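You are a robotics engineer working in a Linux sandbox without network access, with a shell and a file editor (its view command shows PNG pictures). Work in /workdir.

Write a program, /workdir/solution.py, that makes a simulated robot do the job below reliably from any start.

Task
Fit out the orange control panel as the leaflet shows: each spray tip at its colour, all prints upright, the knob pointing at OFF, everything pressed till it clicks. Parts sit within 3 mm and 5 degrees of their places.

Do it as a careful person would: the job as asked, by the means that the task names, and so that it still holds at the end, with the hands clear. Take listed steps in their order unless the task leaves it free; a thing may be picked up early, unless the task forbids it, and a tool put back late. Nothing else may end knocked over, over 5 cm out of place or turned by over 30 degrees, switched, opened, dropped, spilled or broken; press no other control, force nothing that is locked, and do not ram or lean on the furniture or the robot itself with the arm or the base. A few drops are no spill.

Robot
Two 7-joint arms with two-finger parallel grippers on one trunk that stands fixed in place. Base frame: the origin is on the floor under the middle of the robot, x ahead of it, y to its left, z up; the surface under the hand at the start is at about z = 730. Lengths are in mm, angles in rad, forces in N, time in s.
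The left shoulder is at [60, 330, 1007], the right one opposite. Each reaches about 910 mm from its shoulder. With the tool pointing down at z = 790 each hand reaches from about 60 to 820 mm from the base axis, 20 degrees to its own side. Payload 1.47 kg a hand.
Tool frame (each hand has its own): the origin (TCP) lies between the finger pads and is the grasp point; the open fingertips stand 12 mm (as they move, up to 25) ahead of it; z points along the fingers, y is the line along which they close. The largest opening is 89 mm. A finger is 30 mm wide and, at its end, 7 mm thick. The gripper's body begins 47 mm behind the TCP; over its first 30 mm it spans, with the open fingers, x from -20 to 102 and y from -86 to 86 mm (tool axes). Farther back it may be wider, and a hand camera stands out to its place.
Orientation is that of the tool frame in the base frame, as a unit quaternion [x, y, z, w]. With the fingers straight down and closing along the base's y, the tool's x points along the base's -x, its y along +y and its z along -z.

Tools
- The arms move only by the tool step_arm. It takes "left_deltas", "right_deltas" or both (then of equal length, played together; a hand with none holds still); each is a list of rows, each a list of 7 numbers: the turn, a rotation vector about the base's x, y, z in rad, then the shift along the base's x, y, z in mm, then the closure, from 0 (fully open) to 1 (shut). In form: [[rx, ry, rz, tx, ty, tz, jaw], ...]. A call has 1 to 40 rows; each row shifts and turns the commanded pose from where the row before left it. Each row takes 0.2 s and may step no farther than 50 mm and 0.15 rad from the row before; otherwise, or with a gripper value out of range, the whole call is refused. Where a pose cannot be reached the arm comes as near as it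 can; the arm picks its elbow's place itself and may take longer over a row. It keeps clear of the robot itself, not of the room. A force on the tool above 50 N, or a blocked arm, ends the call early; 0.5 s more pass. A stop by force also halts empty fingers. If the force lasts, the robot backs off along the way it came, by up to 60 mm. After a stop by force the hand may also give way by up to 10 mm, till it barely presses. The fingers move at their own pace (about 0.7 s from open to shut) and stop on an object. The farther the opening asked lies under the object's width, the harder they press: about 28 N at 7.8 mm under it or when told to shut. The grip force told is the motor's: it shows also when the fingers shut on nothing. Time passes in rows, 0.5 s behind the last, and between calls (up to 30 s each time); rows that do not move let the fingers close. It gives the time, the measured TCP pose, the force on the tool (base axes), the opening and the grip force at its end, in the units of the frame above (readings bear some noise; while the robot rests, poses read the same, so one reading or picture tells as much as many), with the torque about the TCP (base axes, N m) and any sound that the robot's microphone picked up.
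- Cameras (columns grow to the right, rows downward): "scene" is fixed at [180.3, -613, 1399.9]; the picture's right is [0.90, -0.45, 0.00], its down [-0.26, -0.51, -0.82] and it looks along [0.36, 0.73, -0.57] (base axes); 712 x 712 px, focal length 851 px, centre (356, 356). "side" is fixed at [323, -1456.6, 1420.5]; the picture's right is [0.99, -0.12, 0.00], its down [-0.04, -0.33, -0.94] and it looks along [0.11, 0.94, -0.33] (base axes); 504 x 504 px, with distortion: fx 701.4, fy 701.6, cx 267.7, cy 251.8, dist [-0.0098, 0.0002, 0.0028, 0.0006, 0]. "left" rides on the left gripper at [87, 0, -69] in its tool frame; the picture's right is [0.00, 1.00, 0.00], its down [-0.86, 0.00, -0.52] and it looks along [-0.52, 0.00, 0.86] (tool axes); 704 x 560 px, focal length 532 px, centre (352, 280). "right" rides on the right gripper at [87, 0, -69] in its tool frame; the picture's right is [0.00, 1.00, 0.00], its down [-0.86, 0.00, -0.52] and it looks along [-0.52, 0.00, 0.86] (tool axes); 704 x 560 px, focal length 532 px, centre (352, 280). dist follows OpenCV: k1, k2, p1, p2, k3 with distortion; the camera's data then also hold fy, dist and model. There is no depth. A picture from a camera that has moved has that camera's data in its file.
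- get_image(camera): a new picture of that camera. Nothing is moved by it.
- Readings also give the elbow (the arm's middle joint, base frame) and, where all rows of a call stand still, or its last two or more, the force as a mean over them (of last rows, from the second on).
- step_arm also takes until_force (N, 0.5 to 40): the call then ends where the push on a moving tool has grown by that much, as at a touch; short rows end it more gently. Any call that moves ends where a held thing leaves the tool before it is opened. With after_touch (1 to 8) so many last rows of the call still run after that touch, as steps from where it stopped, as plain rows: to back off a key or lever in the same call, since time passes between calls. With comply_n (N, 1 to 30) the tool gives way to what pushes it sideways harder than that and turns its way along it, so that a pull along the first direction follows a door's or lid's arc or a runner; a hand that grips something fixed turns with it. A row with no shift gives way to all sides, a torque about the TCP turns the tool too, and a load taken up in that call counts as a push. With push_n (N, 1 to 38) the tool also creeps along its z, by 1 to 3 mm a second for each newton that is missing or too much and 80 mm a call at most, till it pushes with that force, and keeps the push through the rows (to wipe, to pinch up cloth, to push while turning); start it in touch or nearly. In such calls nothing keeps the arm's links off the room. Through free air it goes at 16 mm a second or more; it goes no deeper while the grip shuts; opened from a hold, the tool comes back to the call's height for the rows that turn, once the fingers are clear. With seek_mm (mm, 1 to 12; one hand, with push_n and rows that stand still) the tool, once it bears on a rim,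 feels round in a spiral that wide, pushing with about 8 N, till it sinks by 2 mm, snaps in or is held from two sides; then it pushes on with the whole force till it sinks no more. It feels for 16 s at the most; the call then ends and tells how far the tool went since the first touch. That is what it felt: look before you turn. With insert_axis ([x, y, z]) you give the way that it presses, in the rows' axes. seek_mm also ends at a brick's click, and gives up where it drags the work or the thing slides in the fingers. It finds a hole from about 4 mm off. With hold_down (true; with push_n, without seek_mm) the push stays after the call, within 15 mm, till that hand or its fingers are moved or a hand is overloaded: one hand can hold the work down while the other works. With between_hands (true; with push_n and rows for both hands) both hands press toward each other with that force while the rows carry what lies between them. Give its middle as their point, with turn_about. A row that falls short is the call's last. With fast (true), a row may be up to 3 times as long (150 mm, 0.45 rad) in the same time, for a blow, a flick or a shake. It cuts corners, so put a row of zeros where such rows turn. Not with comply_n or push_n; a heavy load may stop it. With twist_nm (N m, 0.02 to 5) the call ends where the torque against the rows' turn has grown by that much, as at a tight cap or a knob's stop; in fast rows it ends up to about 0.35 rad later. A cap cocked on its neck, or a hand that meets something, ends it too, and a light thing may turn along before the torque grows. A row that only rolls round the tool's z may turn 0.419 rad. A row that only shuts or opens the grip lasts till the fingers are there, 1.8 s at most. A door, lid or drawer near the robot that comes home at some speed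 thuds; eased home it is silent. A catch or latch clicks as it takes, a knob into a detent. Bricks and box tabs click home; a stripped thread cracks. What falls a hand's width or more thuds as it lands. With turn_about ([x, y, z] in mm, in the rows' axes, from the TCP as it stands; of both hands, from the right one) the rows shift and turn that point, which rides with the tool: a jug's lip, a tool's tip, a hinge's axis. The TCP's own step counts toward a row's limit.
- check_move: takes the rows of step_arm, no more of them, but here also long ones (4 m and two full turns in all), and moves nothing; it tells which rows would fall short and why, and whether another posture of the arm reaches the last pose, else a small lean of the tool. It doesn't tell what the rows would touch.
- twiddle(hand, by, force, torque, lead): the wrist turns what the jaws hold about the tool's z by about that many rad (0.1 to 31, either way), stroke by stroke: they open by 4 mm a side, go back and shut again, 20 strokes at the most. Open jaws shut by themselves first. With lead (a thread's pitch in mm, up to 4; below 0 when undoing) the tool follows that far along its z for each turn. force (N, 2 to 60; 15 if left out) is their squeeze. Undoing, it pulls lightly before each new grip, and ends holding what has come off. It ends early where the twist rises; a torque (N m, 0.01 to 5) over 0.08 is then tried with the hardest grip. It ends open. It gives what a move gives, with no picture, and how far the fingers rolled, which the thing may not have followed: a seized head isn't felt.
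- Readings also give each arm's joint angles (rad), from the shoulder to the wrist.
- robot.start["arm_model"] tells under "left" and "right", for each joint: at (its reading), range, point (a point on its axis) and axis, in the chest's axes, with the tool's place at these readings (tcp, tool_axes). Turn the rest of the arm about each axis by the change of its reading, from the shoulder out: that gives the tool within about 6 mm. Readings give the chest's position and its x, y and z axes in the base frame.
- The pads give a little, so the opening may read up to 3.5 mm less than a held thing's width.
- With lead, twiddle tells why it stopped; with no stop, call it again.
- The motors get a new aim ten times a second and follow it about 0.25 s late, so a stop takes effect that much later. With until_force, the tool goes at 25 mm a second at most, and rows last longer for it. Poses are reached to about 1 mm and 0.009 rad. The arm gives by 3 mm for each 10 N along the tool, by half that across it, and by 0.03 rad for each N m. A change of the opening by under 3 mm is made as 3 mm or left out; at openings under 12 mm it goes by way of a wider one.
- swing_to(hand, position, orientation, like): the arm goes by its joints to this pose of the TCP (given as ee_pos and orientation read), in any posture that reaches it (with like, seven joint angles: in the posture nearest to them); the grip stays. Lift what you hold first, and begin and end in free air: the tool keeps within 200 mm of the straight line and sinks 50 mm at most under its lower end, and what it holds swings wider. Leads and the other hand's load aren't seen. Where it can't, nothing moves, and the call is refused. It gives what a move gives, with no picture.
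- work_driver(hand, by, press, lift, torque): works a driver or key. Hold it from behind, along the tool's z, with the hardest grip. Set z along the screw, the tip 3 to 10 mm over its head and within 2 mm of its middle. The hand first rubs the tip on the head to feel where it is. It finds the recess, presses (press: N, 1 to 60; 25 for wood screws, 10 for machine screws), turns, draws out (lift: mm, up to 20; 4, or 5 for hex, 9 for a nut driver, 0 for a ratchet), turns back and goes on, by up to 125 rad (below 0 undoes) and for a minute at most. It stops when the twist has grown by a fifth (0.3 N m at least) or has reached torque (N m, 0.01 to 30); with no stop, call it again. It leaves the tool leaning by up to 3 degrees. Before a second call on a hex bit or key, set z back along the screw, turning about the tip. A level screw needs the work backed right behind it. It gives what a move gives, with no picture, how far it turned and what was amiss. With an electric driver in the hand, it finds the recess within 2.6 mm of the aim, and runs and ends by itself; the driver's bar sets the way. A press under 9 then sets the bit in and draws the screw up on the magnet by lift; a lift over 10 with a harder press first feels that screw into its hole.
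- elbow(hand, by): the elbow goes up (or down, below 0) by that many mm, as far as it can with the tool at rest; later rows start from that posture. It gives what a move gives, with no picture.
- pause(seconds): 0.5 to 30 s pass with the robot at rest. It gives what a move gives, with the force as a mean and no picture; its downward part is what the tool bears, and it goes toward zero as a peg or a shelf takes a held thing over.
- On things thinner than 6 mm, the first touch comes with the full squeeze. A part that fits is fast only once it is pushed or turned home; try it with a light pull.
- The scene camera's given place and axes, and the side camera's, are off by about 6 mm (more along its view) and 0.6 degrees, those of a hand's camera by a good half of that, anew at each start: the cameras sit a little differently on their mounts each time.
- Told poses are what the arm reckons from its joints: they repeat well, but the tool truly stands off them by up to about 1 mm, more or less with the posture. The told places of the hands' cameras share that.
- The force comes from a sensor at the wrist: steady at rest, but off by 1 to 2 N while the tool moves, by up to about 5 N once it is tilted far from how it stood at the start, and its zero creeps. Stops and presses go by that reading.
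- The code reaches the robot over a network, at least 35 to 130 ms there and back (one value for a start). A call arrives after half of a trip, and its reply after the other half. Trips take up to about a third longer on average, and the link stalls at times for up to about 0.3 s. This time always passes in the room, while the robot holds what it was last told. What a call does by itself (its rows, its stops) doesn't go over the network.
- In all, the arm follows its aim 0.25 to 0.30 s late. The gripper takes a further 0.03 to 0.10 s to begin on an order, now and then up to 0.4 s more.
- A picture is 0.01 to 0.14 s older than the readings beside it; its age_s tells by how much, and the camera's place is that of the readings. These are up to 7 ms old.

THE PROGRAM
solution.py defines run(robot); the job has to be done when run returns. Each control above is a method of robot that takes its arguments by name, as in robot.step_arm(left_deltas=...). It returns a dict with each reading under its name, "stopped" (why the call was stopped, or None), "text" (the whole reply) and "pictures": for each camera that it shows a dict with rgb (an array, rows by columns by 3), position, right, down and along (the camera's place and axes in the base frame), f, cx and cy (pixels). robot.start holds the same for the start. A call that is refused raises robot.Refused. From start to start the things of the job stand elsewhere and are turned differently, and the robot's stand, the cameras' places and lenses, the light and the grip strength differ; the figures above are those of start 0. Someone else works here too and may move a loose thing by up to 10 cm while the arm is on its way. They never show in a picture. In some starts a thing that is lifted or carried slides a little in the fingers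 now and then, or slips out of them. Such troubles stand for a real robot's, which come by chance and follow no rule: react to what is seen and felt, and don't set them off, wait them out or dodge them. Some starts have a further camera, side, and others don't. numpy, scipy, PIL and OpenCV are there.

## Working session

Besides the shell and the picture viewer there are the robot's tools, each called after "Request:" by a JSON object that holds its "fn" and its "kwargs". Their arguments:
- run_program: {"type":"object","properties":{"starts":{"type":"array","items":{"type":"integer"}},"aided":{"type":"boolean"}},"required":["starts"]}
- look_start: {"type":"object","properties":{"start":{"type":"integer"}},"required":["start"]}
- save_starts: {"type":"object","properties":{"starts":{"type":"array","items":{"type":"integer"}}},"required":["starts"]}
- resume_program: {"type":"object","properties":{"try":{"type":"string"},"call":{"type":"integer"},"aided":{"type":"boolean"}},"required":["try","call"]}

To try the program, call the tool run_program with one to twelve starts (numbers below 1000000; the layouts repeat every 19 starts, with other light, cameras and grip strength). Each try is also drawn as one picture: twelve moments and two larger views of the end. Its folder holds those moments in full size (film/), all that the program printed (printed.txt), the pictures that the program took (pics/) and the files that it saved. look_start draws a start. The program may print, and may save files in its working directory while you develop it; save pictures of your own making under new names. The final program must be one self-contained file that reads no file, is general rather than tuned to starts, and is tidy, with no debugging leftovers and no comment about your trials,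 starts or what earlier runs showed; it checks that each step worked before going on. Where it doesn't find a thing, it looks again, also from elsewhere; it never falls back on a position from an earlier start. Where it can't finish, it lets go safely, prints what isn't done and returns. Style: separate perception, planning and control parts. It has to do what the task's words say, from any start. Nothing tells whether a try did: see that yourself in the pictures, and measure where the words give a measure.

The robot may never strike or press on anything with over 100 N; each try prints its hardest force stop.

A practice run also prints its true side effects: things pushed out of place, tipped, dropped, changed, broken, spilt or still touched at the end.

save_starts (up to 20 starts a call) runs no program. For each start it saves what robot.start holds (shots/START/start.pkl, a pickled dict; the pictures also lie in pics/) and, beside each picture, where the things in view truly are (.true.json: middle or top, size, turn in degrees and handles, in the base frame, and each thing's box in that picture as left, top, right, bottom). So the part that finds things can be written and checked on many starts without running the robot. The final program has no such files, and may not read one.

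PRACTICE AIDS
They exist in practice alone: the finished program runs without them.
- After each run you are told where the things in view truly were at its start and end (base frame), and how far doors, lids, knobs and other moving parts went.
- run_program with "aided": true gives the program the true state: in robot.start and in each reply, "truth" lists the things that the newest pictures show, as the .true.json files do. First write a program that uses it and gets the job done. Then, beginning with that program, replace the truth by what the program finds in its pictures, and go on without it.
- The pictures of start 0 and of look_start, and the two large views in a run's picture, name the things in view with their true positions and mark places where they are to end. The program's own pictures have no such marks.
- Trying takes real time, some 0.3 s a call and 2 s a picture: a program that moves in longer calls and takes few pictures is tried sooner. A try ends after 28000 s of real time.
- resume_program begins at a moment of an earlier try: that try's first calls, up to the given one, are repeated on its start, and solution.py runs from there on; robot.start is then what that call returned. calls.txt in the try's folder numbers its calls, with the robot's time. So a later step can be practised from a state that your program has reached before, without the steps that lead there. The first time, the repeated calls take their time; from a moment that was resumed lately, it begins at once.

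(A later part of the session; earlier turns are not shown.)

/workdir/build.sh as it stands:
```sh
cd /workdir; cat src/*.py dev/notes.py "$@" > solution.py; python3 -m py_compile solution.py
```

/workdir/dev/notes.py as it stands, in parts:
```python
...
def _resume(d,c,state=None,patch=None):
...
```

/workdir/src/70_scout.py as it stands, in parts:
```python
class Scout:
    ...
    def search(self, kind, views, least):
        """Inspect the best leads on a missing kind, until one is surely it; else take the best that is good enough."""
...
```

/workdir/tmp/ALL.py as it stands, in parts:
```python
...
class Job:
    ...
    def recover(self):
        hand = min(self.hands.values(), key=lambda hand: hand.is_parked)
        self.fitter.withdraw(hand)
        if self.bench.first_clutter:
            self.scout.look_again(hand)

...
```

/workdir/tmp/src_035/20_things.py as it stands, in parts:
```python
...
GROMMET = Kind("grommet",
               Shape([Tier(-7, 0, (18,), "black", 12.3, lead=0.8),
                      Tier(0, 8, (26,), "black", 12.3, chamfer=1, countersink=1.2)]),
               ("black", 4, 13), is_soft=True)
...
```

Request:
{"fn": "run_program", "kwargs": {"starts": [70,80,81,82,83,84,85,86,87,88,89,90]}}

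```text
start 70: the program ran to its end; ended at 1959 s after 1102 calls; force stops 0; side effects: none; picture: runs/036_start70/film.png
truly, at the start (base frame, mm): control panel middle [612.0, 185.0, 753.0], turned -88.0 degrees; grommet middle [307.0, 304.0, 737.0], turned -43.0 degrees; red spray tip middle [636.0, -73.0, 741.0], turned -67.0 degrees; grommet middle [586.0, 389.0, 737.0], turned 50.0 degrees; yellow spray tip middle [333.0, 55.0, 741.0], turned 60.0 degrees; grommet middle [744.0, 130.0, 737.0], turned 132.0 degrees; green spray tip middle [745.0, -106.0, 741.0], turned 0.0 degrees; grommet middle [725.0, 234.0, 737.0], turned -117.0 degrees; white spray tip middle [478.0, -120.0, 741.0], turned -127.0 degrees; grommet middle [488.0, 332.0, 737.0], turned -168.0 degrees; black spray tip middle [566.0, -94.0, 741.0], turned -58.0 degrees; pressure gauge middle [367.0, 130.0, 743.0], turned 26.0 degrees; hour meter middle [494.0, 18.0, 742.0], turned 12.0 degrees; blue indicator middle [435.0, 92.0, 741.0], turned -55.0 degrees; rocker unit middle [741.0, 75.0, 744.0], turned -175.0 degrees; soap knob middle [495.0, 179.0, 739.0], turned 6.0 degrees
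truly, at the end (base frame, mm): control panel middle [618.0, 187.0, 753.0], turned -89.0 degrees; grommet middle [660.0, 85.0, 765.0], turned 98.0 degrees; red spray tip middle [655.0, 292.0, 772.0], turned 135.0 degrees; grommet middle [655.0, 292.0, 765.0], turned 39.0 degrees; yellow spray tip middle [656.0, 240.0, 772.0], turned 63.0 degrees; grommet middle [659.0, 136.0, 765.0], turned 18.0 degrees; green spray tip middle [658.0, 188.0, 772.0], turned -167.0 degrees; grommet middle [658.0, 188.0, 765.0], turned 66.0 degrees; white spray tip middle [659.0, 136.0, 772.0], turned -179.0 degrees; grommet middle [656.0, 240.0, 765.0], turned -103.0 degrees; black spray tip middle [660.0, 85.0, 772.0], turned -88.0 degrees; pressure gauge middle [581.0, 288.0, 762.0], turned -90.0 degrees; hour meter middle [583.0, 223.0, 761.0], turned -88.0 degrees; blue indicator middle [584.0, 171.0, 766.0], turned 6.0 degrees; rocker unit middle [585.0, 129.0, 763.0], turned -89.0 degrees; soap knob middle [586.0, 77.0, 774.0], turned -88.0 degrees
The panel is fitted out.

start 80: the program ran to its end; ended at 1474 s after 947 calls; force stops 0; side effects: none; picture: runs/036_start80/film.png
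truly, at the start (base frame, mm): control panel middle [670.0, 165.0, 753.0], turned -90.0 degrees; grommet middle [363.0, 358.0, 737.0], turned 42.0 degrees; red spray tip middle [679.0, -35.0, 750.0], turned -90.0 degrees; grommet middle [469.0, 127.0, 737.0], turned 46.0 degrees; yellow spray tip middle [547.0, 28.0, 741.0], turned 90.0 degrees; grommet middle [695.0, 394.0, 737.0], turned 38.0 degrees; green spray tip middle [771.0, 122.0, 741.0], turned 165.0 degrees; grommet middle [780.0, 289.0, 737.0], turned -113.0 degrees; white spray tip middle [491.0, -117.0, 741.0], turned 171.0 degrees; grommet middle [605.0, 442.0, 737.0], turned 129.0 degrees; black spray tip middle [635.0, -35.0, 750.0], turned -90.0 degrees; pressure gauge middle [447.0, 278.0, 743.0], turned -86.0 degrees; hour meter middle [535.0, 114.0, 742.0], turned -46.0 degrees; blue indicator middle [518.0, 303.0, 741.0], turned 113.0 degrees; rocker unit middle [781.0, 228.0, 744.0], turned 143.0 degrees; soap knob middle [437.0, 54.0, 739.0], turned 46.0 degrees
truly, at the end (base frame, mm): control panel middle [671.0, 163.0, 753.0], turned -91.0 degrees; grommet middle [711.0, 162.0, 765.0], turned 30.0 degrees; red spray tip middle [712.0, 266.0, 772.0], turned 164.0 degrees; grommet middle [712.0, 266.0, 765.0], turned -68.0 degrees; yellow spray tip middle [712.0, 214.0, 772.0], turned -166.0 degrees; grommet middle [712.0, 214.0, 765.0], turned 23.0 degrees; green spray tip middle [711.0, 162.0, 772.0], turned -170.0 degrees; grommet middle [710.0, 110.0, 765.0], turned 158.0 degrees; white spray tip middle [710.0, 110.0, 772.0], turned 179.0 degrees; grommet middle [709.0, 58.0, 765.0], turned -81.0 degrees; black spray tip middle [709.0, 58.0, 772.0], turned -152.0 degrees; pressure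 gauge middle [638.0, 265.0, 762.0], turned -91.0 degrees; hour meter middle [637.0, 199.0, 761.0], turned -91.0 degrees; blue indicator middle [637.0, 147.0, 766.0], turned -138.0 degrees; rocker unit middle [636.0, 105.0, 763.0], turned -91.0 degrees; soap knob middle [635.0, 53.0, 774.0], turned -92.0 degrees
The panel is fitted out.

start 81: the program ran to its end; ended at 1472 s after 967 calls; force stops 0; side effects: none; picture: runs/036_start81/film.png
truly, at the start (base frame, mm): control panel middle [728.0, 112.0, 753.0], turned -87.0 degrees; grommet middle [747.0, 336.0, 737.0], turned 72.0 degrees; red spray tip middle [679.0, -85.0, 750.0], turned -90.0 degrees; grommet middle [486.0, 374.0, 737.0], turned -165.0 degrees; yellow spray tip middle [379.0, -83.0, 741.0], turned 167.0 degrees; grommet middle [782.0, 384.0, 737.0], turned 178.0 degrees; green spray tip middle [772.0, -110.0, 741.0], turned 113.0 degrees; grommet middle [644.0, 392.0, 737.0], turned 25.0 degrees; white spray tip middle [588.0, -49.0, 741.0], turned -81.0 degrees; grommet middle [477.0, 130.0, 737.0], turned 72.0 degrees; black spray tip middle [635.0, -85.0, 750.0], turned -90.0 degrees; pressure gauge middle [595.0, 302.0, 743.0], turned 116.0 degrees; hour meter middle [578.0, 30.0, 742.0], turned 36.0 degrees; blue indicator middle [434.0, 329.0, 741.0], turned 77.0 degrees; rocker unit middle [471.0, -29.0, 744.0], turned 14.0 degrees; soap knob middle [588.0, 218.0, 739.0], turned 146.0 degrees
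truly, at the end (base frame, mm): control panel middle [720.0, 124.0, 753.0], turned -87.0 degrees; grommet middle [758.0, 178.0, 765.0], turned -2.0 degrees; red spray tip middle [755.0, 229.0, 772.0], turned -131.0 degrees; grommet middle [760.0, 126.0, 765.0], turned 94.0 degrees; yellow spray tip middle [758.0, 178.0, 772.0], turned -176.0 degrees; grommet middle [766.0, 22.0, 765.0], turned 59.0 degrees; green spray tip middle [760.0, 126.0, 772.0], turned 148.0 degrees; grommet middle [763.0, 74.0, 765.0], turned 180.0 degrees; white spray tip middle [763.0, 74.0, 772.0], turned -177.0 degrees; grommet middle [755.0, 229.0, 765.0], turned -13.0 degrees; black spray tip middle [766.0, 22.0, 772.0], turned -74.0 degrees; pressure gauge middle [681.0, 224.0, 762.0], turned -86.0 degrees; hour meter middle [685.0, 158.0, 761.0], turned -87.0 degrees; blue indicator middle [687.0, 106.0, 766.0], turned 76.0 degrees; rocker unit middle [689.0, 64.0, 763.0], turned -87.0 degrees; soap knob middle [692.0, 12.0, 774.0], turned -87.0 degrees
The panel is fitted out.

start 82: the program ran to its end; ended at 1991 s after 1241 calls; force stops 0; side effects: none; picture: runs/036_start82/film.png
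truly, at the start (base frame, mm): control panel middle [633.0, 123.0, 753.0], turned -91.0 degrees; grommet middle [620.0, 393.0, 737.0], turned -154.0 degrees; red spray tip middle [629.0, -85.0, 750.0], turned -90.0 degrees; grommet middle [414.0, 334.0, 737.0], turned 15.0 degrees; yellow spray tip middle [482.0, -195.0, 741.0], turned 5.0 degrees; grommet middle [526.0, 366.0, 737.0], turned -111.0 degrees; green spray tip middle [744.0, -82.0, 741.0], turned -179.0 degrees; grommet middle [517.0, 440.0, 737.0], turned 123.0 degrees; white spray tip middle [422.0, -93.0, 741.0], turned -149.0 degrees; grommet middle [387.0, 251.0, 737.0], turned -62.0 degrees; black spray tip middle [592.0, -120.0, 741.0], turned 101.0 degrees; pressure gauge middle [495.0, 62.0, 743.0], turned 40.0 degrees; hour meter middle [477.0, -22.0, 742.0], turned -6.0 degrees; blue indicator middle [748.0, 124.0, 741.0], turned -150.0 degrees; rocker unit middle [423.0, 33.0, 744.0], turned 93.0 degrees; soap knob middle [469.0, 228.0, 739.0], turned 16.0 degrees
truly, at the end (base frame, mm): control panel middle [632.0, 124.0, 753.0], turned -92.0 degrees; grommet middle [670.0, 71.0, 765.0], turned -35.0 degrees; red spray tip middle [675.0, 227.0, 772.0], turned -151.0 degrees; grommet middle [675.0, 227.0, 765.0], turned 46.0 degrees; yellow spray tip middle [673.0, 175.0, 772.0], turned -107.0 degrees; grommet middle [671.0, 123.0, 765.0], turned 36.0 degrees; green spray tip middle [671.0, 123.0, 772.0], turned 120.0 degrees; grommet middle [668.0, 19.0, 765.0], turned -71.0 degrees; white spray tip middle [670.0, 71.0, 772.0], turned -121.0 degrees; grommet middle [673.0, 175.0, 765.0], turned 73.0 degrees; black spray tip middle [668.0, 19.0, 772.0], turned 169.0 degrees; pressure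 gauge middle [601.0, 227.0, 762.0], turned -93.0 degrees; hour meter middle [599.0, 161.0, 761.0], turned -92.0 degrees; blue indicator middle [597.0, 109.0, 766.0], turned 64.0 degrees; rocker unit middle [596.0, 67.0, 763.0], turned -92.0 degrees; soap knob middle [594.0, 15.0, 774.0], turned -93.0 degrees
Setback: the green tip slipped out of the fingers.
The panel is fitted out.

start 83: the program ran to its end; ended at 1667 s after 1052 calls; force stops 0; side effects: none; picture: runs/036_start83/film.png
truly, at the start (base frame, mm): control panel middle [620.0, 238.0, 753.0], turned -88.0 degrees; grommet middle [447.0, 154.0, 737.0], turned 150.0 degrees; red spray tip middle [629.0, 15.0, 750.0], turned -90.0 degrees; grommet middle [740.0, 261.0, 737.0], turned -51.0 degrees; yellow spray tip middle [366.0, 44.0, 741.0], turned -155.0 degrees; grommet middle [559.0, 439.0, 737.0], turned -60.0 degrees; green spray tip middle [756.0, 56.0, 741.0], turned 136.0 degrees; grommet middle [327.0, 334.0, 737.0], turned -165.0 degrees; white spray tip middle [501.0, -80.0, 741.0], turned -127.0 degrees; grommet middle [657.0, 541.0, 737.0], turned -103.0 degrees; black spray tip middle [585.0, 15.0, 750.0], turned -90.0 degrees; pressure gauge middle [455.0, 248.0, 743.0], turned -18.0 degrees; hour meter middle [441.0, -53.0, 742.0], turned -109.0 degrees; blue indicator middle [432.0, 489.0, 741.0], turned -60.0 degrees; rocker unit middle [732.0, 133.0, 744.0], turned 1.0 degrees; soap knob middle [384.0, 286.0, 739.0], turned 14.0 degrees
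truly, at the end (base frame, mm): control panel middle [623.0, 233.0, 753.0], turned -88.0 degrees; grommet middle [660.0, 338.0, 765.0], turned -29.0 degrees; red spray tip middle [660.0, 338.0, 772.0], turned -179.0 degrees; grommet middle [663.0, 234.0, 765.0], turned 130.0 degrees; yellow spray tip middle [662.0, 286.0, 772.0], turned -149.0 degrees; grommet middle [662.0, 286.0, 765.0], turned 21.0 degrees; green spray tip middle [663.0, 234.0, 772.0], turned 170.0 degrees; grommet middle [665.0, 182.0, 765.0], turned 122.0 degrees; white spray tip middle [665.0, 182.0, 772.0], turned -178.0 degrees; grommet middle [666.0, 130.0, 765.0], turned 38.0 degrees; black spray tip middle [666.0, 130.0, 772.0], turned 1.0 degrees; pressure gauge middle [586.0, 334.0, 762.0], turned -89.0 degrees; hour meter middle [588.0, 268.0, 761.0], turned -88.0 degrees; blue indicator middle [590.0, 216.0, 766.0], turned -152.0 degrees; rocker unit middle [591.0, 174.0, 763.0], turned -88.0 degrees; soap knob middle [592.0, 122.0, 774.0], turned -88.0 degrees
Setback: the indicator isn't where it was.
The panel is fitted out.

start 84: the program ran to its end; ended at 1595 s after 982 calls; force stops 1, the hardest at 50 N; side effects: none; picture: runs/036_start84/film.png
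truly, at the start (base frame, mm): control panel middle [672.0, 151.0, 753.0], turned -90.0 degrees; grommet middle [685.0, 439.0, 737.0], turned -88.0 degrees; red spray tip middle [679.0, -35.0, 750.0], turned -90.0 degrees; grommet middle [661.0, 376.0, 737.0], turned 74.0 degrees; yellow spray tip middle [471.0, -137.0, 741.0], turned 53.0 degrees; grommet middle [559.0, 298.0, 737.0], turned 48.0 degrees; green spray tip middle [835.0, -51.0, 741.0], turned 23.0 degrees; grommet middle [780.0, 293.0, 737.0], turned -53.0 degrees; white spray tip middle [514.0, 6.0, 741.0], turned -20.0 degrees; grommet middle [779.0, 404.0, 737.0], turned -7.0 degrees; black spray tip middle [635.0, -35.0, 750.0], turned -90.0 degrees; pressure gauge middle [366.0, 22.0, 743.0], turned -6.0 degrees; hour meter middle [404.0, 320.0, 742.0], turned -72.0 degrees; blue indicator middle [608.0, 492.0, 741.0], turned 57.0 degrees; rocker unit middle [783.0, 167.0, 744.0], turned 14.0 degrees; soap knob middle [535.0, 210.0, 739.0], turned 57.0 degrees
truly, at the end (base frame, mm): control panel middle [670.0, 152.0, 753.0], turned -90.0 degrees; grommet middle [710.0, 48.0, 765.0], turned 107.0 degrees; red spray tip middle [711.0, 256.0, 772.0], turned -159.0 degrees; grommet middle [711.0, 256.0, 765.0], turned -124.0 degrees; yellow spray tip middle [711.0, 204.0, 772.0], turned -168.0 degrees; grommet middle [711.0, 204.0, 765.0], turned 6.0 degrees; green spray tip middle [710.0, 152.0, 772.0], turned 180.0 degrees; grommet middle [710.0, 100.0, 765.0], turned -173.0 degrees; white spray tip middle [710.0, 100.0, 772.0], turned -179.0 degrees; grommet middle [710.0, 152.0, 765.0], turned -158.0 degrees; black spray tip middle [710.0, 48.0, 772.0], turned -88.0 degrees; pressure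 gauge middle [637.0, 254.0, 762.0], turned -90.0 degrees; hour meter middle [636.0, 188.0, 761.0], turned -90.0 degrees; blue indicator middle [636.0, 136.0, 766.0], turned 86.0 degrees; rocker unit middle [636.0, 94.0, 763.0], turned -90.0 degrees; soap knob middle [636.0, 42.0, 774.0], turned -90.0 degrees
Setback: the rocker isn't where it was.
The panel is fitted out.

start 85: the program ran to its end; ended at 1788 s after 1026 calls; force stops 0; side effects: none; picture: runs/036_start85/film.png
truly, at the start (base frame, mm): control panel middle [663.0, 129.0, 753.0], turned -86.0 degrees; grommet middle [520.0, -11.0, 737.0], turned 77.0 degrees; red spray tip middle [684.0, -117.0, 741.0], turned -73.0 degrees; grommet middle [773.0, 257.0, 737.0], turned 2.0 degrees; yellow spray tip middle [415.0, 2.0, 741.0], turned 2.0 degrees; grommet middle [533.0, 111.0, 737.0], turned 118.0 degrees; green spray tip middle [780.0, -10.0, 741.0], turned 8.0 degrees; grommet middle [687.0, 326.0, 737.0], turned 164.0 degrees; white spray tip middle [590.0, -123.0, 741.0], turned 42.0 degrees; grommet middle [530.0, 318.0, 737.0], turned -139.0 degrees; black spray tip middle [633.0, -118.0, 741.0], turned -21.0 degrees; pressure gauge middle [421.0, -67.0, 743.0], turned -53.0 degrees; hour meter middle [435.0, 69.0, 742.0], turned 123.0 degrees; blue indicator middle [377.0, 302.0, 741.0], turned -180.0 degrees; rocker unit middle [435.0, 264.0, 744.0], turned -74.0 degrees; soap knob middle [526.0, 228.0, 739.0], turned -119.0 degrees
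truly, at the end (base frame, mm): control panel middle [660.0, 124.0, 753.0], turned -88.0 degrees; grommet middle [696.0, 230.0, 765.0], turned -82.0 degrees; red spray tip middle [696.0, 230.0, 772.0], turned 119.0 degrees; grommet middle [700.0, 126.0, 765.0], turned 70.0 degrees; yellow spray tip middle [698.0, 178.0, 772.0], turned -176.0 degrees; grommet middle [698.0, 178.0, 765.0], turned 112.0 degrees; green spray tip middle [700.0, 126.0, 772.0], turned -165.0 degrees; grommet middle [705.0, 22.0, 765.0], turned 1.0 degrees; white spray tip middle [702.0, 74.0, 772.0], turned -132.0 degrees; grommet middle [702.0, 74.0, 765.0], turned -18.0 degrees; black spray tip middle [705.0, 22.0, 772.0], turned -159.0 degrees; pressure gauge middle [622.0, 224.0, 762.0], turned -87.0 degrees; hour meter middle [625.0, 159.0, 761.0], turned -88.0 degrees; blue indicator middle [627.0, 107.0, 766.0], turned -102.0 degrees; rocker unit middle [629.0, 65.0, 763.0], turned -87.0 degrees; soap knob middle [631.0, 13.0, 774.0], turned -87.0 degrees
The panel is fitted out.

start 86: the program ran to its end; ended at 1736 s after 1026 calls; force stops 0; side effects: none; picture: runs/036_start86/film.png
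truly, at the start (base frame, mm): control panel middle [590.0, 143.0, 753.0], turned -85.0 degrees; grommet middle [397.0, 206.0, 737.0], turned 129.0 degrees; red spray tip middle [629.0, -85.0, 750.0], turned -90.0 degrees; grommet middle [733.0, 267.0, 737.0], turned 121.0 degrees; yellow spray tip middle [466.0, 64.0, 741.0], turned 39.0 degrees; grommet middle [452.0, 123.0, 737.0], turned 60.0 degrees; green spray tip middle [747.0, -124.0, 741.0], turned -16.0 degrees; grommet middle [671.0, 383.0, 737.0], turned -170.0 degrees; white spray tip middle [515.0, -52.0, 741.0], turned -169.0 degrees; grommet middle [581.0, 451.0, 737.0], turned 53.0 degrees; black spray tip middle [685.0, -157.0, 741.0], turned 11.0 degrees; pressure gauge middle [427.0, -127.0, 743.0], turned 161.0 degrees; hour meter middle [464.0, 217.0, 742.0], turned -65.0 degrees; blue indicator middle [698.0, 429.0, 741.0], turned 10.0 degrees; rocker unit middle [495.0, 416.0, 744.0], turned -170.0 degrees; soap knob middle [416.0, -16.0, 739.0], turned -68.0 degrees
truly, at the end (base frame, mm): control panel middle [599.0, 139.0, 753.0], turned -86.0 degrees; grommet middle [639.0, 141.0, 765.0], turned 87.0 degrees; red spray tip middle [632.0, 245.0, 772.0], turned 124.0 degrees; grommet middle [635.0, 193.0, 765.0], turned 96.0 degrees; yellow spray tip middle [635.0, 193.0, 772.0], turned -86.0 degrees; grommet middle [632.0, 245.0, 765.0], turned -117.0 degrees; green spray tip middle [639.0, 142.0, 772.0], turned -85.0 degrees; grommet middle [642.0, 90.0, 765.0], turned -151.0 degrees; white spray tip middle [642.0, 90.0, 772.0], turned 164.0 degrees; grommet middle [646.0, 38.0, 765.0], turned -168.0 degrees; black spray tip middle [646.0, 38.0, 772.0], turned -89.0 degrees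; pressure gauge middle [558.0, 238.0, 762.0], turned -86.0 degrees; hour meter middle [563.0, 172.0, 761.0], turned -86.0 degrees; blue indicator middle [566.0, 121.0, 766.0], turned -100.0 degrees; rocker unit middle [569.0, 79.0, 763.0], turned -86.0 degrees; soap knob middle [572.0, 27.0, 774.0], turned -86.0 degrees
The panel is fitted out.

start 87: the program ran to its end; ended at 1805 s after 1091 calls; force stops 0; side effects: none; picture: runs/036_start87/film.png
truly, at the start (base frame, mm): control panel middle [626.0, 131.0, 753.0], turned -93.0 degrees; grommet middle [457.0, 296.0, 737.0], turned 156.0 degrees; red spray tip middle [629.0, -85.0, 750.0], turned -90.0 degrees; grommet middle [742.0, 120.0, 737.0], turned -168.0 degrees; yellow spray tip middle [436.0, -146.0, 741.0], turned 24.0 degrees; grommet middle [386.0, 132.0, 737.0], turned 72.0 degrees; green spray tip middle [744.0, -127.0, 741.0], turned 133.0 degrees; grommet middle [346.0, 185.0, 737.0], turned -124.0 degrees; white spray tip middle [467.0, -10.0, 741.0], turned -172.0 degrees; grommet middle [671.0, 333.0, 737.0], turned -125.0 degrees; black spray tip middle [581.0, -54.0, 741.0], turned -23.0 degrees; pressure gauge middle [446.0, 58.0, 743.0], turned -66.0 degrees; hour meter middle [373.0, -3.0, 742.0], turned -86.0 degrees; blue indicator middle [550.0, 322.0, 741.0], turned 171.0 degrees; rocker unit middle [746.0, 42.0, 744.0], turned -112.0 degrees; soap knob middle [459.0, 143.0, 739.0], turned 99.0 degrees
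truly, at the end (base frame, mm): control panel middle [628.0, 132.0, 753.0], turned -93.0 degrees; grommet middle [668.0, 129.0, 765.0], turned 34.0 degrees; red spray tip middle [673.0, 233.0, 772.0], turned -152.0 degrees; grommet middle [662.0, 26.0, 765.0], turned 73.0 degrees; yellow spray tip middle [670.0, 181.0, 772.0], turned -93.0 degrees; grommet middle [673.0, 233.0, 765.0], turned -98.0 degrees; green spray tip middle [668.0, 129.0, 772.0], turned 165.0 degrees; grommet middle [670.0, 181.0, 765.0], turned 22.0 degrees; white spray tip middle [665.0, 77.0, 772.0], turned -82.0 degrees; grommet middle [665.0, 77.0, 765.0], turned 81.0 degrees; black spray tip middle [662.0, 26.0, 772.0], turned -89.0 degrees; pressure gauge middle [599.0, 235.0, 762.0], turned -95.0 degrees; hour meter middle [596.0, 169.0, 761.0], turned -93.0 degrees; blue indicator middle [593.0, 117.0, 766.0], turned 87.0 degrees; rocker unit middle [591.0, 76.0, 763.0], turned -93.0 degrees; soap knob middle [588.0, 24.0, 774.0], turned -92.0 degrees
The panel is fitted out.

start 88: the program ran to its end; ended at 1863 s after 1109 calls; force stops 0; side effects: none; picture: runs/036_start88/film.png
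truly, at the start (base frame, mm): control panel middle [636.0, 191.0, 753.0], turned -89.0 degrees; grommet middle [706.0, 492.0, 737.0], turned 127.0 degrees; red spray tip middle [679.0, -35.0, 750.0], turned -90.0 degrees; grommet middle [468.0, 152.0, 737.0], turned -115.0 degrees; yellow spray tip middle [556.0, 2.0, 741.0], turned 74.0 degrees; grommet middle [693.0, 408.0, 737.0], turned -82.0 degrees; green spray tip middle [764.0, -37.0, 742.0], turned -4.0 degrees; grommet middle [784.0, 266.0, 737.0], turned -112.0 degrees; white spray tip middle [591.0, -35.0, 750.0], turned -90.0 degrees; grommet middle [527.0, 284.0, 737.0], turned 17.0 degrees; black spray tip middle [607.0, -89.0, 741.0], turned -47.0 degrees; pressure gauge middle [445.0, -46.0, 743.0], turned 38.0 degrees; hour meter middle [440.0, 64.0, 742.0], turned 131.0 degrees; blue indicator middle [746.0, 363.0, 741.0], turned -45.0 degrees; rocker unit middle [631.0, 439.0, 744.0], turned 76.0 degrees; soap knob middle [510.0, 86.0, 739.0], turned -160.0 degrees
truly, at the end (base frame, mm): control panel middle [640.0, 191.0, 753.0], turned -89.0 degrees; grommet middle [681.0, 88.0, 765.0], turned -82.0 degrees; red spray tip middle [678.0, 296.0, 772.0], turned 32.0 degrees; grommet middle [678.0, 296.0, 765.0], turned -128.0 degrees; yellow spray tip middle [679.0, 244.0, 772.0], turned -168.0 degrees; grommet middle [680.0, 192.0, 765.0], turned -97.0 degrees; green spray tip middle [680.0, 192.0, 772.0], turned 169.0 degrees; grommet middle [680.0, 140.0, 765.0], turned 145.0 degrees; white spray tip middle [680.0, 140.0, 772.0], turned 78.0 degrees; grommet middle [679.0, 244.0, 765.0], turned 35.0 degrees; black spray tip middle [681.0, 88.0, 772.0], turned -98.0 degrees; pressure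 gauge middle [604.0, 293.0, 762.0], turned -89.0 degrees; hour meter middle [605.0, 227.0, 761.0], turned -89.0 degrees; blue indicator middle [606.0, 175.0, 766.0], turned 49.0 degrees; rocker unit middle [606.0, 133.0, 763.0], turned -89.0 degrees; soap knob middle [607.0, 81.0, 774.0], turned -89.0 degrees
Setback: the knob slipped out of the fingers.
The panel is fitted out.

start 89: the program ran to its end; ended at 1645 s after 1001 calls; force stops 0; side effects: none; picture: runs/036_start89/film.png
truly, at the start (base frame, mm): control panel middle [612.0, 185.0, 753.0], turned -88.0 degrees; grommet middle [307.0, 304.0, 737.0], turned -43.0 degrees; red spray tip middle [636.0, -73.0, 741.0], turned -67.0 degrees; grommet middle [586.0, 389.0, 737.0], turned 50.0 degrees; yellow spray tip middle [333.0, 55.0, 741.0], turned 60.0 degrees; grommet middle [744.0, 130.0, 737.0], turned 132.0 degrees; green spray tip middle [745.0, -106.0, 741.0], turned 0.0 degrees; grommet middle [725.0, 234.0, 737.0], turned -117.0 degrees; white spray tip middle [478.0, -120.0, 741.0], turned -127.0 degrees; grommet middle [488.0, 332.0, 737.0], turned -168.0 degrees; black spray tip middle [566.0, -94.0, 741.0], turned -58.0 degrees; pressure gauge middle [367.0, 130.0, 743.0], turned 26.0 degrees; hour meter middle [494.0, 18.0, 742.0], turned 12.0 degrees; blue indicator middle [435.0, 92.0, 741.0], turned -55.0 degrees; rocker unit middle [741.0, 75.0, 744.0], turned -175.0 degrees; soap knob middle [495.0, 179.0, 739.0], turned 6.0 degrees
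truly, at the end (base frame, mm): control panel middle [614.0, 189.0, 753.0], turned -88.0 degrees; grommet middle [658.0, 87.0, 765.0], turned 98.0 degrees; red spray tip middle [650.0, 295.0, 772.0], turned 168.0 degrees; grommet middle [650.0, 295.0, 765.0], turned -109.0 degrees; yellow spray tip middle [652.0, 243.0, 772.0], turned 62.0 degrees; grommet middle [656.0, 139.0, 765.0], turned 21.0 degrees; green spray tip middle [654.0, 191.0, 772.0], turned 173.0 degrees; grommet middle [654.0, 191.0, 765.0], turned 66.0 degrees; white spray tip middle [656.0, 139.0, 772.0], turned -178.0 degrees; grommet middle [652.0, 243.0, 765.0], turned -119.0 degrees; black spray tip middle [658.0, 87.0, 772.0], turned -102.0 degrees; pressure gauge middle [576.0, 290.0, 762.0], turned -89.0 degrees; hour meter middle [579.0, 224.0, 761.0], turned -88.0 degrees; blue indicator middle [581.0, 172.0, 766.0], turned 100.0 degrees; rocker unit middle [582.0, 130.0, 763.0], turned -88.0 degrees; soap knob middle [584.0, 78.0, 774.0], turned -88.0 degrees
The panel is fitted out.

start 90: the program ran to its end; ended at 1889 s after 1131 calls; force stops 0; side effects: none; picture: runs/036_start90/film.png
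truly, at the start (base frame, mm): control panel middle [628.0, 115.0, 753.0], turned -89.0 degrees; grommet middle [542.0, 341.0, 737.0], turned 3.0 degrees; red spray tip middle [692.0, -122.0, 741.0], turned -31.0 degrees; grommet middle [699.0, 428.0, 737.0], turned -142.0 degrees; yellow spray tip middle [497.0, -85.0, 750.0], turned -90.0 degrees; grommet middle [565.0, 398.0, 737.0], turned -168.0 degrees; green spray tip middle [742.0, -34.0, 741.0], turned 147.0 degrees; grommet middle [425.0, 316.0, 737.0], turned 21.0 degrees; white spray tip middle [466.0, -156.0, 741.0], turned 176.0 degrees; grommet middle [658.0, 319.0, 737.0], turned -180.0 degrees; black spray tip middle [585.0, -85.0, 750.0], turned -90.0 degrees; pressure gauge middle [439.0, 110.0, 743.0], turned -153.0 degrees; hour meter middle [308.0, -17.0, 742.0], turned -122.0 degrees; blue indicator middle [407.0, 229.0, 741.0], turned 90.0 degrees; rocker unit middle [737.0, 133.0, 744.0], turned 119.0 degrees; soap knob middle [488.0, -5.0, 739.0], turned -27.0 degrees
truly, at the end (base frame, mm): control panel middle [628.0, 113.0, 753.0], turned -88.0 degrees; grommet middle [668.0, 115.0, 765.0], turned 143.0 degrees; red spray tip middle [665.0, 219.0, 772.0], turned -175.0 degrees; grommet middle [671.0, 11.0, 765.0], turned 172.0 degrees; yellow spray tip middle [666.0, 167.0, 772.0], turned -105.0 degrees; grommet middle [669.0, 63.0, 765.0], turned 162.0 degrees; green spray tip middle [668.0, 115.0, 772.0], turned 171.0 degrees; grommet middle [666.0, 167.0, 765.0], turned -66.0 degrees; white spray tip middle [669.0, 63.0, 772.0], turned -167.0 degrees; grommet middle [665.0, 218.0, 765.0], turned -129.0 degrees; black spray tip middle [671.0, 11.0, 772.0], turned -1.0 degrees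; pressure gauge middle [591.0, 214.0, 762.0], turned -89.0 degrees; hour meter middle [593.0, 148.0, 761.0], turned -88.0 degrees; blue indicator middle [594.0, 96.0, 766.0], turned 66.0 degrees; rocker unit middle [595.0, 54.0, 763.0], turned -89.0 degrees; soap knob middle [597.0, 2.0, 774.0], turned -88.0 degrees
Setback: the fingers missed the grommet.
The panel is fitted out.
```

```bash
cd /workdir && grep -h -B6 -A3 "STOPPED" runs/036_start84/notes.txt | cut -c1-260; for s in 82 83 84 88 90; do echo == $s; grep -B3 -A5 SETBACK runs/036_start$s/notes.txt | cut -c1-150; done; cat > dev/exp.py <<'E'
def _p(job):
    b=job.bench
    b.room.edge_x=192
    b.loose=[p for p in b.loose if p.kind is not GROMMET]
    job.recover()
    job.MOST_MOVES=4
_resume('035_start70',325,state=308,patch=_p)
E
sh build.sh dev/exp.py
```

```text
146 panel 0.68 [-0.2 0.2 0.1|0.0 0.0 -0.2]
149 in hand 0.57 [0.2 -0.0 -0.2|0.1 0.0 0.3] 19.10
149 panel 0.69 [-0.1 -0.1 0.6|0.1 -0.0 0.0]
158 hover [0.2 -0.5 8.5|-0.3 -0.0 -0.3]
159 touch [0.4 -0.0 5.0|-0.3 -0.0 -0.3] [-0.7 0.3 -0.1] True
160 push [1.5 -0.1 4.6|-0.5 -0.5 -0.3] [-2.2 0.6 5.3]
161 STOPPED stopped in row 3 (left hand): the force on the tool passed its limit at 50 N (the readings are from after the stop); the commanded pose is now the measured one
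161 seek [0.8 -0.1 1.5|-0.3 -0.0 -0.3] [-2.2 0.5 7.7]
164 in hand 0.62 [-0.1 0.0 -0.0|-0.1 -0.0 0.0] 26.10
164 lean grommet 0.23
--
733 panel 0.64 [0.5 -0.3 0.3|-0.0 -0.0 0.0]
736 in hand 0.67 [0.2 0.0 -0.2|-0.0 -0.0 -0.0] 21.40
736 panel 0.65 [-0.1 0.2 -0.0|-0.0 -0.0 0.0]
745 hover [0.4 -0.2 19.3|0.0 0.1 0.2]
746 touch [0.4 -0.2 14.9|0.0 0.1 0.2] [-1.5 0.2 0.9] True
747 push [0.6 0.0 14.7|-0.1 -0.1 0.1] [-3.0 0.4 5.1]
748 STOPPED stopped in row 3 (left hand): it sank and bears again, or is held from two sides; the commanded pose is now the measured one
748 seek [-1.1 -0.6 4.6|0.6 -0.7 0.2] [-2.5 0.9 6.6]
751 in hand 0.60 [0.2 0.0 -0.2|-0.0 0.1 -0.0] 21.40
751 lean red tip 0.89
--
787 in hand 0.62 [0.1 -0.0 -0.1|0.0 -0.1 0.0] 21.40
787 panel 0.59 [0.1 0.1 0.0|-0.0 0.0 -0.0]
791 hover [-0.1 -0.2 18.7|0.0 -0.3 0.1]
792 touch [-0.5 -0.2 14.2|0.0 -0.2 0.1] [-1.5 -0.1 0.5] True
793 push [-0.2 -0.4 10.9|0.0 -0.3 0.1] [-3.0 0.5 3.2]
794 push [-0.1 -0.3 10.4|0.0 -0.2 0.0] [-2.3 0.1 5.1]
795 STOPPED stopped in row 3 (left hand): it sank and bears again, or is held from two sides; the commanded pose is now the measured one
795 seek [-0.3 -0.4 4.4|0.0 -0.2 0.0] [-2.6 0.2 6.2]
798 in hand 0.57 [0.1 0.0 -0.1|0.0 -0.0 0.0] 21.40
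798 lean black tip 0.09
== 82
974 grip 21.70 21.90 27.40 [0.2 0.5 -0.1] [0.2 -0.1 0.5|0.1 0.1 -0.2]
978 HEARD thud
978 STOPPED stopped (right hand): the held thing left the tool; the commanded pose is now the measured one
978 SETBACK Setback('the green tip slipped out of the fingers') 
1027 slab 0.65 [631.1 124.7 764.3] -91.57
1027 rack 0.47 [584.2 -84.3 745.3] 0.21
1060 inspect green tip 0.52 [484.1 -402.7 741.5] 5 0.51 [484.3 -402.4 741.7] up90
1071 inspect green tip 0.17 [708.6 119.5 740.9] 3 0.26 [699.8 122.3 744.6] up93
1152 inspect green tip 0.33 [588.0 270.1 740.3] 5 0.03 [596.1 265.0 779.9] up114
== 83
504 == indicator [431.3 486.3 741.2] up90 [('left', 110, (1.2)), ('left', -35, (2.0)), ('left', 0, (1.2))]
508 seen 0.71 [0.8 0.5 0.0|0.2 0.1 -0.1]
511 seen 0.01 [-11.5 0.1 2.3|-19.5 -11.5 0.8]
511 SETBACK Setback("the indicator isn't where it was") 
558 slab 0.74 [622.5 235.1 763.3] -88.56
558 rack 0.55 [586.0 15.3 745.5] 0.20
584 inspect indicator 0.60 [483.4 539.5 741.4] 2 0.61 [483.4 540.1 740.8] up90
584 stock [('knob', 0.63, [383.0, 285.0, 740.0]), ('red tip', 0.61, [630.0, 15.0, 750.0]), ('black tip', 0.59, [585.0, 15.0, 751.0]), ('yellow tip', 0
584 == indicator [484.6 539.2 740.8] up90 [('left', -110, (1.9)), ('left', -35, (2.0)), ('left', 0, (1.2))]
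== 84
445 == rocker [782.8 166.8 746.4] up0 [('left', 12, (1.5))]
449 seen 0.52 [-0.5 -0.0 -0.1|-0.1 0.1 -0.2]
452 seen 0.14 [-10.0 31.8 5.5|-33.9 4.4 -3.9]
452 SETBACK Setback("the rocker isn't where it was") 
499 slab 0.74 [672.0 153.5 763.5] -89.90
499 rack 0.47 [635.3 -36.5 745.7] 0.16
526 inspect rocker 0.51 [767.3 206.2 743.6] 3 0.56 [767.1 206.0 743.4] up0
526 stock [('black tip', 0.6, [635.0, -36.0, 751.0]), ('indicator', 0.57, [607.0, 492.0, 741.0]), ('knob', 0.54, [534.0, 210.0, 740.0]), ('green tip',
526 == rocker [767.2 206.0 746.4] up0 [('left', 24, (1.7))]
== 88
660 grip 31.60 31.40 25.20 [0.3 -0.1 -1.2] [-0.2 -0.6 -0.2|0.2 -0.1 0.3]
662 HEARD thud
662 STOPPED stopped in row 4 (left hand): the held thing left the tool; the commanded pose is now the measured one
662 SETBACK Setback('the knob slipped out of the fingers') 
711 slab 0.61 [637.5 190.8 764.0] -89.10
711 rack 0.52 [633.1 -34.6 745.9] 179.74
744 inspect knob 0.55 [507.3 86.6 740.1] 5 0.63 [507.6 86.8 739.9] up0
744 stock [('white tip', 0.66, [590.0, -34.0, 750.0]), ('red tip', 0.48, [678.0, -35.0, 751.0]), ('yellow tip', 0.48, [556.0, 2.0, 741.0]), ('green ti
744 == knob [507.6 86.8 730.7] up0 [('left', 0, (1.1))]
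== 90
105 seen 0.75 [-0.2 0.4 0.0|0.1 -0.1 -0.0]
108 seen 0.73 [0.2 0.5 0.3|-0.0 -0.1 -0.0]
116 grip 16.00 26 0.00 [-0.5 0.2 0.2] [0.0 -0.0 -0.3|0.2 -0.3 0.2]
116 SETBACK Setback('the fingers missed the grommet') 
163 slab 0.88 [628.6 115.9 763.9] -89.55
163 rack 0.51 [585.5 -84.2 745.4] -0.12
190 inspect grommet 0.75 [713.3 300.3 737.7] 3 0.70 [713.0 300.5 738.0] up0
190 stock [('gauge', 0.81, [439.0, 110.0, 744.0]), ('grommet', 0.79, [698.0, 429.0, 738.0]), ('grommet', 0.73, [424.0, 316.0, 738.0]), ('grommet', 0.7
190 == grommet [713.0 300.5 737.5] up0 [('left', 0, (1.3))]
```

Request:
{"fn": "resume_program", "kwargs": {"try": "035_start70", "call": 325}}

```text
start 70: the program ran to its end; ended at 845 s after 188 calls; force stops 0; side effects: none; picture: runs/037_start70/film.png
truly, at the start (base frame, mm): control panel middle [612.0, 185.0, 753.0], turned -88.0 degrees; grommet middle [307.0, 304.0, 737.0], turned -43.0 degrees; red spray tip middle [636.0, -73.0, 741.0], turned -67.0 degrees; grommet middle [586.0, 389.0, 737.0], turned 50.0 degrees; yellow spray tip middle [333.0, 55.0, 741.0], turned 60.0 degrees; grommet middle [744.0, 130.0, 737.0], turned 132.0 degrees; green spray tip middle [745.0, -106.0, 741.0], turned 0.0 degrees; grommet middle [725.0, 234.0, 737.0], turned -117.0 degrees; white spray tip middle [478.0, -120.0, 741.0], turned -127.0 degrees; grommet middle [488.0, 332.0, 737.0], turned -168.0 degrees; black spray tip middle [566.0, -94.0, 741.0], turned -58.0 degrees; pressure gauge middle [367.0, 130.0, 743.0], turned 26.0 degrees; hour meter middle [494.0, 18.0, 742.0], turned 12.0 degrees; blue indicator middle [435.0, 92.0, 741.0], turned -55.0 degrees; rocker unit middle [741.0, 75.0, 744.0], turned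 -175.0 degrees; soap knob middle [495.0, 179.0, 739.0], turned 6.0 degrees
truly, at the end (base frame, mm): control panel middle [614.0, 188.0, 753.0], turned -89.0 degrees; grommet middle [657.0, 85.0, 765.0], turned 110.0 degrees; red spray tip middle [636.0, -73.0, 741.0], turned -67.0 degrees; grommet middle [652.0, 293.0, 765.0], turned -37.0 degrees; yellow spray tip middle [333.0, 55.0, 741.0], turned 60.0 degrees; grommet middle [655.0, 137.0, 765.0], turned 18.0 degrees; green spray tip middle [745.0, -106.0, 741.0], turned 0.0 degrees; grommet middle [654.0, 189.0, 765.0], turned 66.0 degrees; white spray tip middle [478.0, -120.0, 741.0], turned -127.0 degrees; grommet middle [653.0, 241.0, 765.0], turned -180.0 degrees; black spray tip middle [566.0, -94.0, 741.0], turned -58.0 degrees; pressure gauge middle [367.0, 130.0, 743.0], turned 26.0 degrees; hour meter middle [579.0, 223.0, 761.0], turned -89.0 degrees; blue indicator middle [435.0, 92.0, 741.0], turned -55.0 degrees; rocker unit middle [741.0, 75.0, 744.0], turned -175.0 degrees; soap knob middle [495.0, 179.0, 739.0], turned 6.0 degrees
Not done: the gauge at (-102, -34) on the panel; the rocker at (58, -34) on the panel; the indicator at (16, -34) on the panel; the knob at (110, -34) on the panel; the red tip at (-104, 40) on the panel; the yellow tip at (-52, 40) on the panel; the green tip at (0, 40) on the panel; the white tip at (52, 40) on the panel; the black tip at (104, 40) on the panel.
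```

```bash
cd /workdir && cat > tmp/a.py <<'E'
import glob,re,collections
C=collections.Counter(); L=[]
for f in sorted(glob.glob('runs/03[0256]_start*/notes.txt')):
    kind=None; seq=[]
    for l in open(f):
        w=l.split()
        if len(w)>2 and w[1]=='==': kind=w[2] if w[3]!='tip' else 'tip'
        if len(w)>1 and w[1] in('touch','push','seek'):
            m=re.search(r'\[(\S+) (\S+) (\S+)\|',l); seq.append((w[1],*map(float,m.groups())))
        elif 'STOPPED' in l and 'limit' in l: seq.append(('FORCE',0,0,0))
        elif seq and 'STOPPED' not in l and 'HEARD' not in l:
            key=''.join(s[0][0] for s in seq); C[kind,key]+=1
            if kind=='grommet' and 's' in key or 'F' in key: L.append((f[5:16],w[0],kind,seq))
            seq=[]
for k in sorted(C): print(k,C[k])
for l in L: print(l)
E
python3 tmp/a.py; grep -n "GROMMET = " -A6 src/20_things.py; grep -n "def entry" -B3 -A14 src/20_things.py
```

```text
('gauge', 'F') 1
('gauge', 't') 22
('gauge', 'tp') 19
('gauge', 'tpp') 4
('gauge', 'tps') 2
('grommet', 'F') 5
('grommet', 't') 172
('grommet', 'tFp') 1
('grommet', 'tp') 43
('grommet', 'tpFs') 1
('grommet', 'tps') 22
('grommet', 'ts') 3
('indicator', 't') 28
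('indicator', 'tp') 15
('indicator', 'tps') 4
('knob', 'F') 1
('knob', 't') 19
('knob', 'tp') 9
('knob', 'tps') 18
('knob', 'ts') 1
('meter', 't') 22
('meter', 'tp') 6
('meter', 'tpp') 7
('meter', 'tps') 9
('meter', 'ts') 3
('rocker', 't') 19
('rocker', 'tp') 11
('rocker', 'tpp') 2
('rocker', 'tps') 15
('tip', 'F') 4
('tip', 'tp') 31
('tip', 'tpp') 95
('tip', 'tppp') 31
('tip', 'tpppps') 1
('tip', 'tppps') 2
('tip', 'tpps') 12
('tip', 'tps') 54
('tip', 'tpsp') 1
('tip', 'ts') 9
('030_start44', '228', 'grommet', [('touch', -0.2, -0.4, 4.6), ('push', 0.9, -0.7, 4.3), ('seek', 0.1, 2.4, 1.8)])
('030_start46', '165', 'grommet', [('touch', 0.5, -0.3, 5.2), ('push', 1.4, -0.6, 5.0), ('seek', 1.8, 4.1, 1.2)])
('030_start46', '284', 'grommet', [('FORCE', 0, 0, 0)])
('030_start50', '347', 'grommet', [('touch', -0.1, -0.0, 5.2), ('push', 1.0, -0.2, 4.8), ('seek', 1.2, 5.6, 1.2)])
('030_start52', '167', 'grommet', [('touch', 0.7, -0.2, 4.9), ('push', 1.6, -0.3, 4.9), ('seek', 4.3, -0.4, 0.9)])
('030_start53', '236', 'grommet', [('FORCE', 0, 0, 0)])
('030_start54', '112', 'grommet', [('touch', -0.2, 0.3, 5.5), ('push', 1.2, -0.3, 5.5), ('seek', -2.9, -0.5, 1.8)])
('030_start55', '191', 'grommet', [('touch', 1.0, 0.2, 5.6), ('push', 1.6, 0.3, 5.7), ('seek', 0.5, 0.0, 0.7)])
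('032_start56', '163', 'grommet', [('FORCE', 0, 0, 0)])
('032_start56', '1136', 'tip', [('FORCE', 0, 0, 0)])
('032_start57', '125', 'grommet', [('touch', 0.9, 0.6, 6.1), ('seek', -0.6, -1.2, 2.0)])
('032_start58', '219', 'grommet', [('touch', 0.2, -0.3, 4.6), ('push', 1.0, -0.2, 4.9), ('seek', -3.3, -0.5, 1.7)])
('032_start59', '114', 'grommet', [('touch', 0.2, -0.5, 7.3), ('seek', -0.1, -0.4, 1.5)])
('032_start59', '1316', 'tip', [('FORCE', 0, 0, 0)])
('032_start61', '232', 'grommet', [('FORCE', 0, 0, 0)])
('032_start61', '457', 'gauge', [('FORCE', 0, 0, 0)])
('032_start62', '216', 'grommet', [('touch', 0.1, 0.1, 4.2), ('push', 1.0, -0.4, 4.1), ('seek', -1.8, 4.4, 1.2)])
('032_start62', '330', 'grommet', [('touch', 0.2, -0.1, 4.3), ('push', 1.2, -0.6, 4.8), ('seek', 2.8, 5.0, 1.1)])
('032_start63', '351', 'grommet', [('touch', 0.1, -0.0, 4.7), ('push', 0.4, -0.5, 4.1), ('seek', 3.2, 1.9, 2.4)])
('032_start64', '223', 'grommet', [('FORCE', 0, 0, 0)])
('032_start64', '839', 'tip', [('FORCE', 0, 0, 0)])
('032_start65', '644', 'knob', [('FORCE', 0, 0, 0)])
('035_start68', '123', 'grommet', [('touch', 0.6, -0.1, 5.4), ('push', 1.4, 0.0, 5.4), ('seek', -1.9, -1.3, 1.7)])
('035_start68', '184', 'grommet', [('touch', 0.2, -0.7, 4.9), ('push', 1.2, -0.7, 4.7), ('seek', -1.8, -2.4, 0.8)])
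('035_start68', '421', 'grommet', [('touch', -0.1, -0.1, 4.9), ('push', 0.4, -0.4, 4.9), ('seek', 0.6, -5.2, 5.0)])
('035_start68', '437', 'grommet', [('touch', 0.5, 0.0, 4.8), ('push', 0.9, -0.2, 4.8), ('seek', 1.5, -3.8, 4.7)])
('035_start68', '445', 'grommet', [('touch', 0.3, -0.4, 5.1), ('push', 0.8, -0.6, 5.1), ('seek', 0.9, -5.7, 5.4)])
('035_start72', '181', 'grommet', [('touch', 0.9, 0.8, 5.5), ('push', 1.7, 0.7, 5.6), ('seek', -1.5, -1.1, 1.5)])
('035_start74', '406', 'grommet', [('touch', 0.2, -0.6, 4.9), ('push', 0.8, -0.6, 4.6), ('seek', 1.7, 5.9, 1.2)])
('035_start75', '151', 'grommet', [('touch', 0.1, 0.2, 5.3), ('push', 1.1, 0.0, 5.4), ('seek', -1.6, -3.1, 3.2)])
('035_start77', '210', 'grommet', [('touch', 0.7, 0.5, 5.6), ('push', 1.8, 0.1, 5.4), ('seek', -1.5, -3.4, 1.3)])
('035_start78', '326', 'grommet', [('touch', -0.1, -0.1, 5.1), ('FORCE', 0, 0, 0), ('push', -0.2, -1.0, 1.5)])
('035_start78', '925', 'tip', [('FORCE', 0, 0, 0)])
('035_start79', '222', 'grommet', [('touch', 0.7, 0.1, 5.1), ('push', 1.2, -0.4, 4.6), ('seek', 2.6, 0.3, 1.5)])
('036_start83', '108', 'grommet', [('touch', 0.4, -0.3, 6.0), ('seek', 3.1, 2.0, 2.2)])
('036_start84', '164', 'grommet', [('touch', 0.4, -0.0, 5.0), ('push', 1.5, -0.1, 4.6), ('FORCE', 0, 0, 0), ('seek', 0.8, -0.1, 1.5)])
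('036_start87', '160', 'grommet', [('touch', 0.3, 0.3, 5.5), ('push', 1.1, -0.1, 5.2), ('seek', 3.4, 2.4, 1.7)])
('036_start90', '441', 'grommet', [('touch', 0.7, -0.4, 5.6), ('push', 1.3, -0.7, 5.7), ('seek', 4.0, 0.1, 2.0)])
278:GROMMET = Kind("grommet",
279-               Shape([Tier(-7, 0, (18,), "black", 12.3, lead=0.8),
280-                      Tier(0, 8, (26,), "black", 12.3, chamfer=1, countersink=1.2)]),
281-               ("black", 4, 13), is_soft=True)
282-GAUGE = Kind("gauge",
283-             Shape([Tier(-15.5, 0, (41.4,), "black"), Tier(0, 11.5, (50,), "steel", 45, chamfer=0.9),
284-                    Tier(0, 9.3, (45,), "white")], [("any", HUB)], relief=0.5),
203-        return bool(self.marks)
204-
205-    @property
206:    def entry(self):
207-        """How far the part slides into its hole, or onto its shaft."""
208-        return -self.shape.low or SHAFT.high
209-
210-    @property
211-    def well_in(self):
212-        """The height over its seat from which the part slides on by itself, as far as its catch."""
213-        return 0.4 * self.entry
214-
215-    @property
216-    def standing(self):
217-        return shift(z=-self.shape.low)
218-
219-    @property
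220-    def inverted(self):
```

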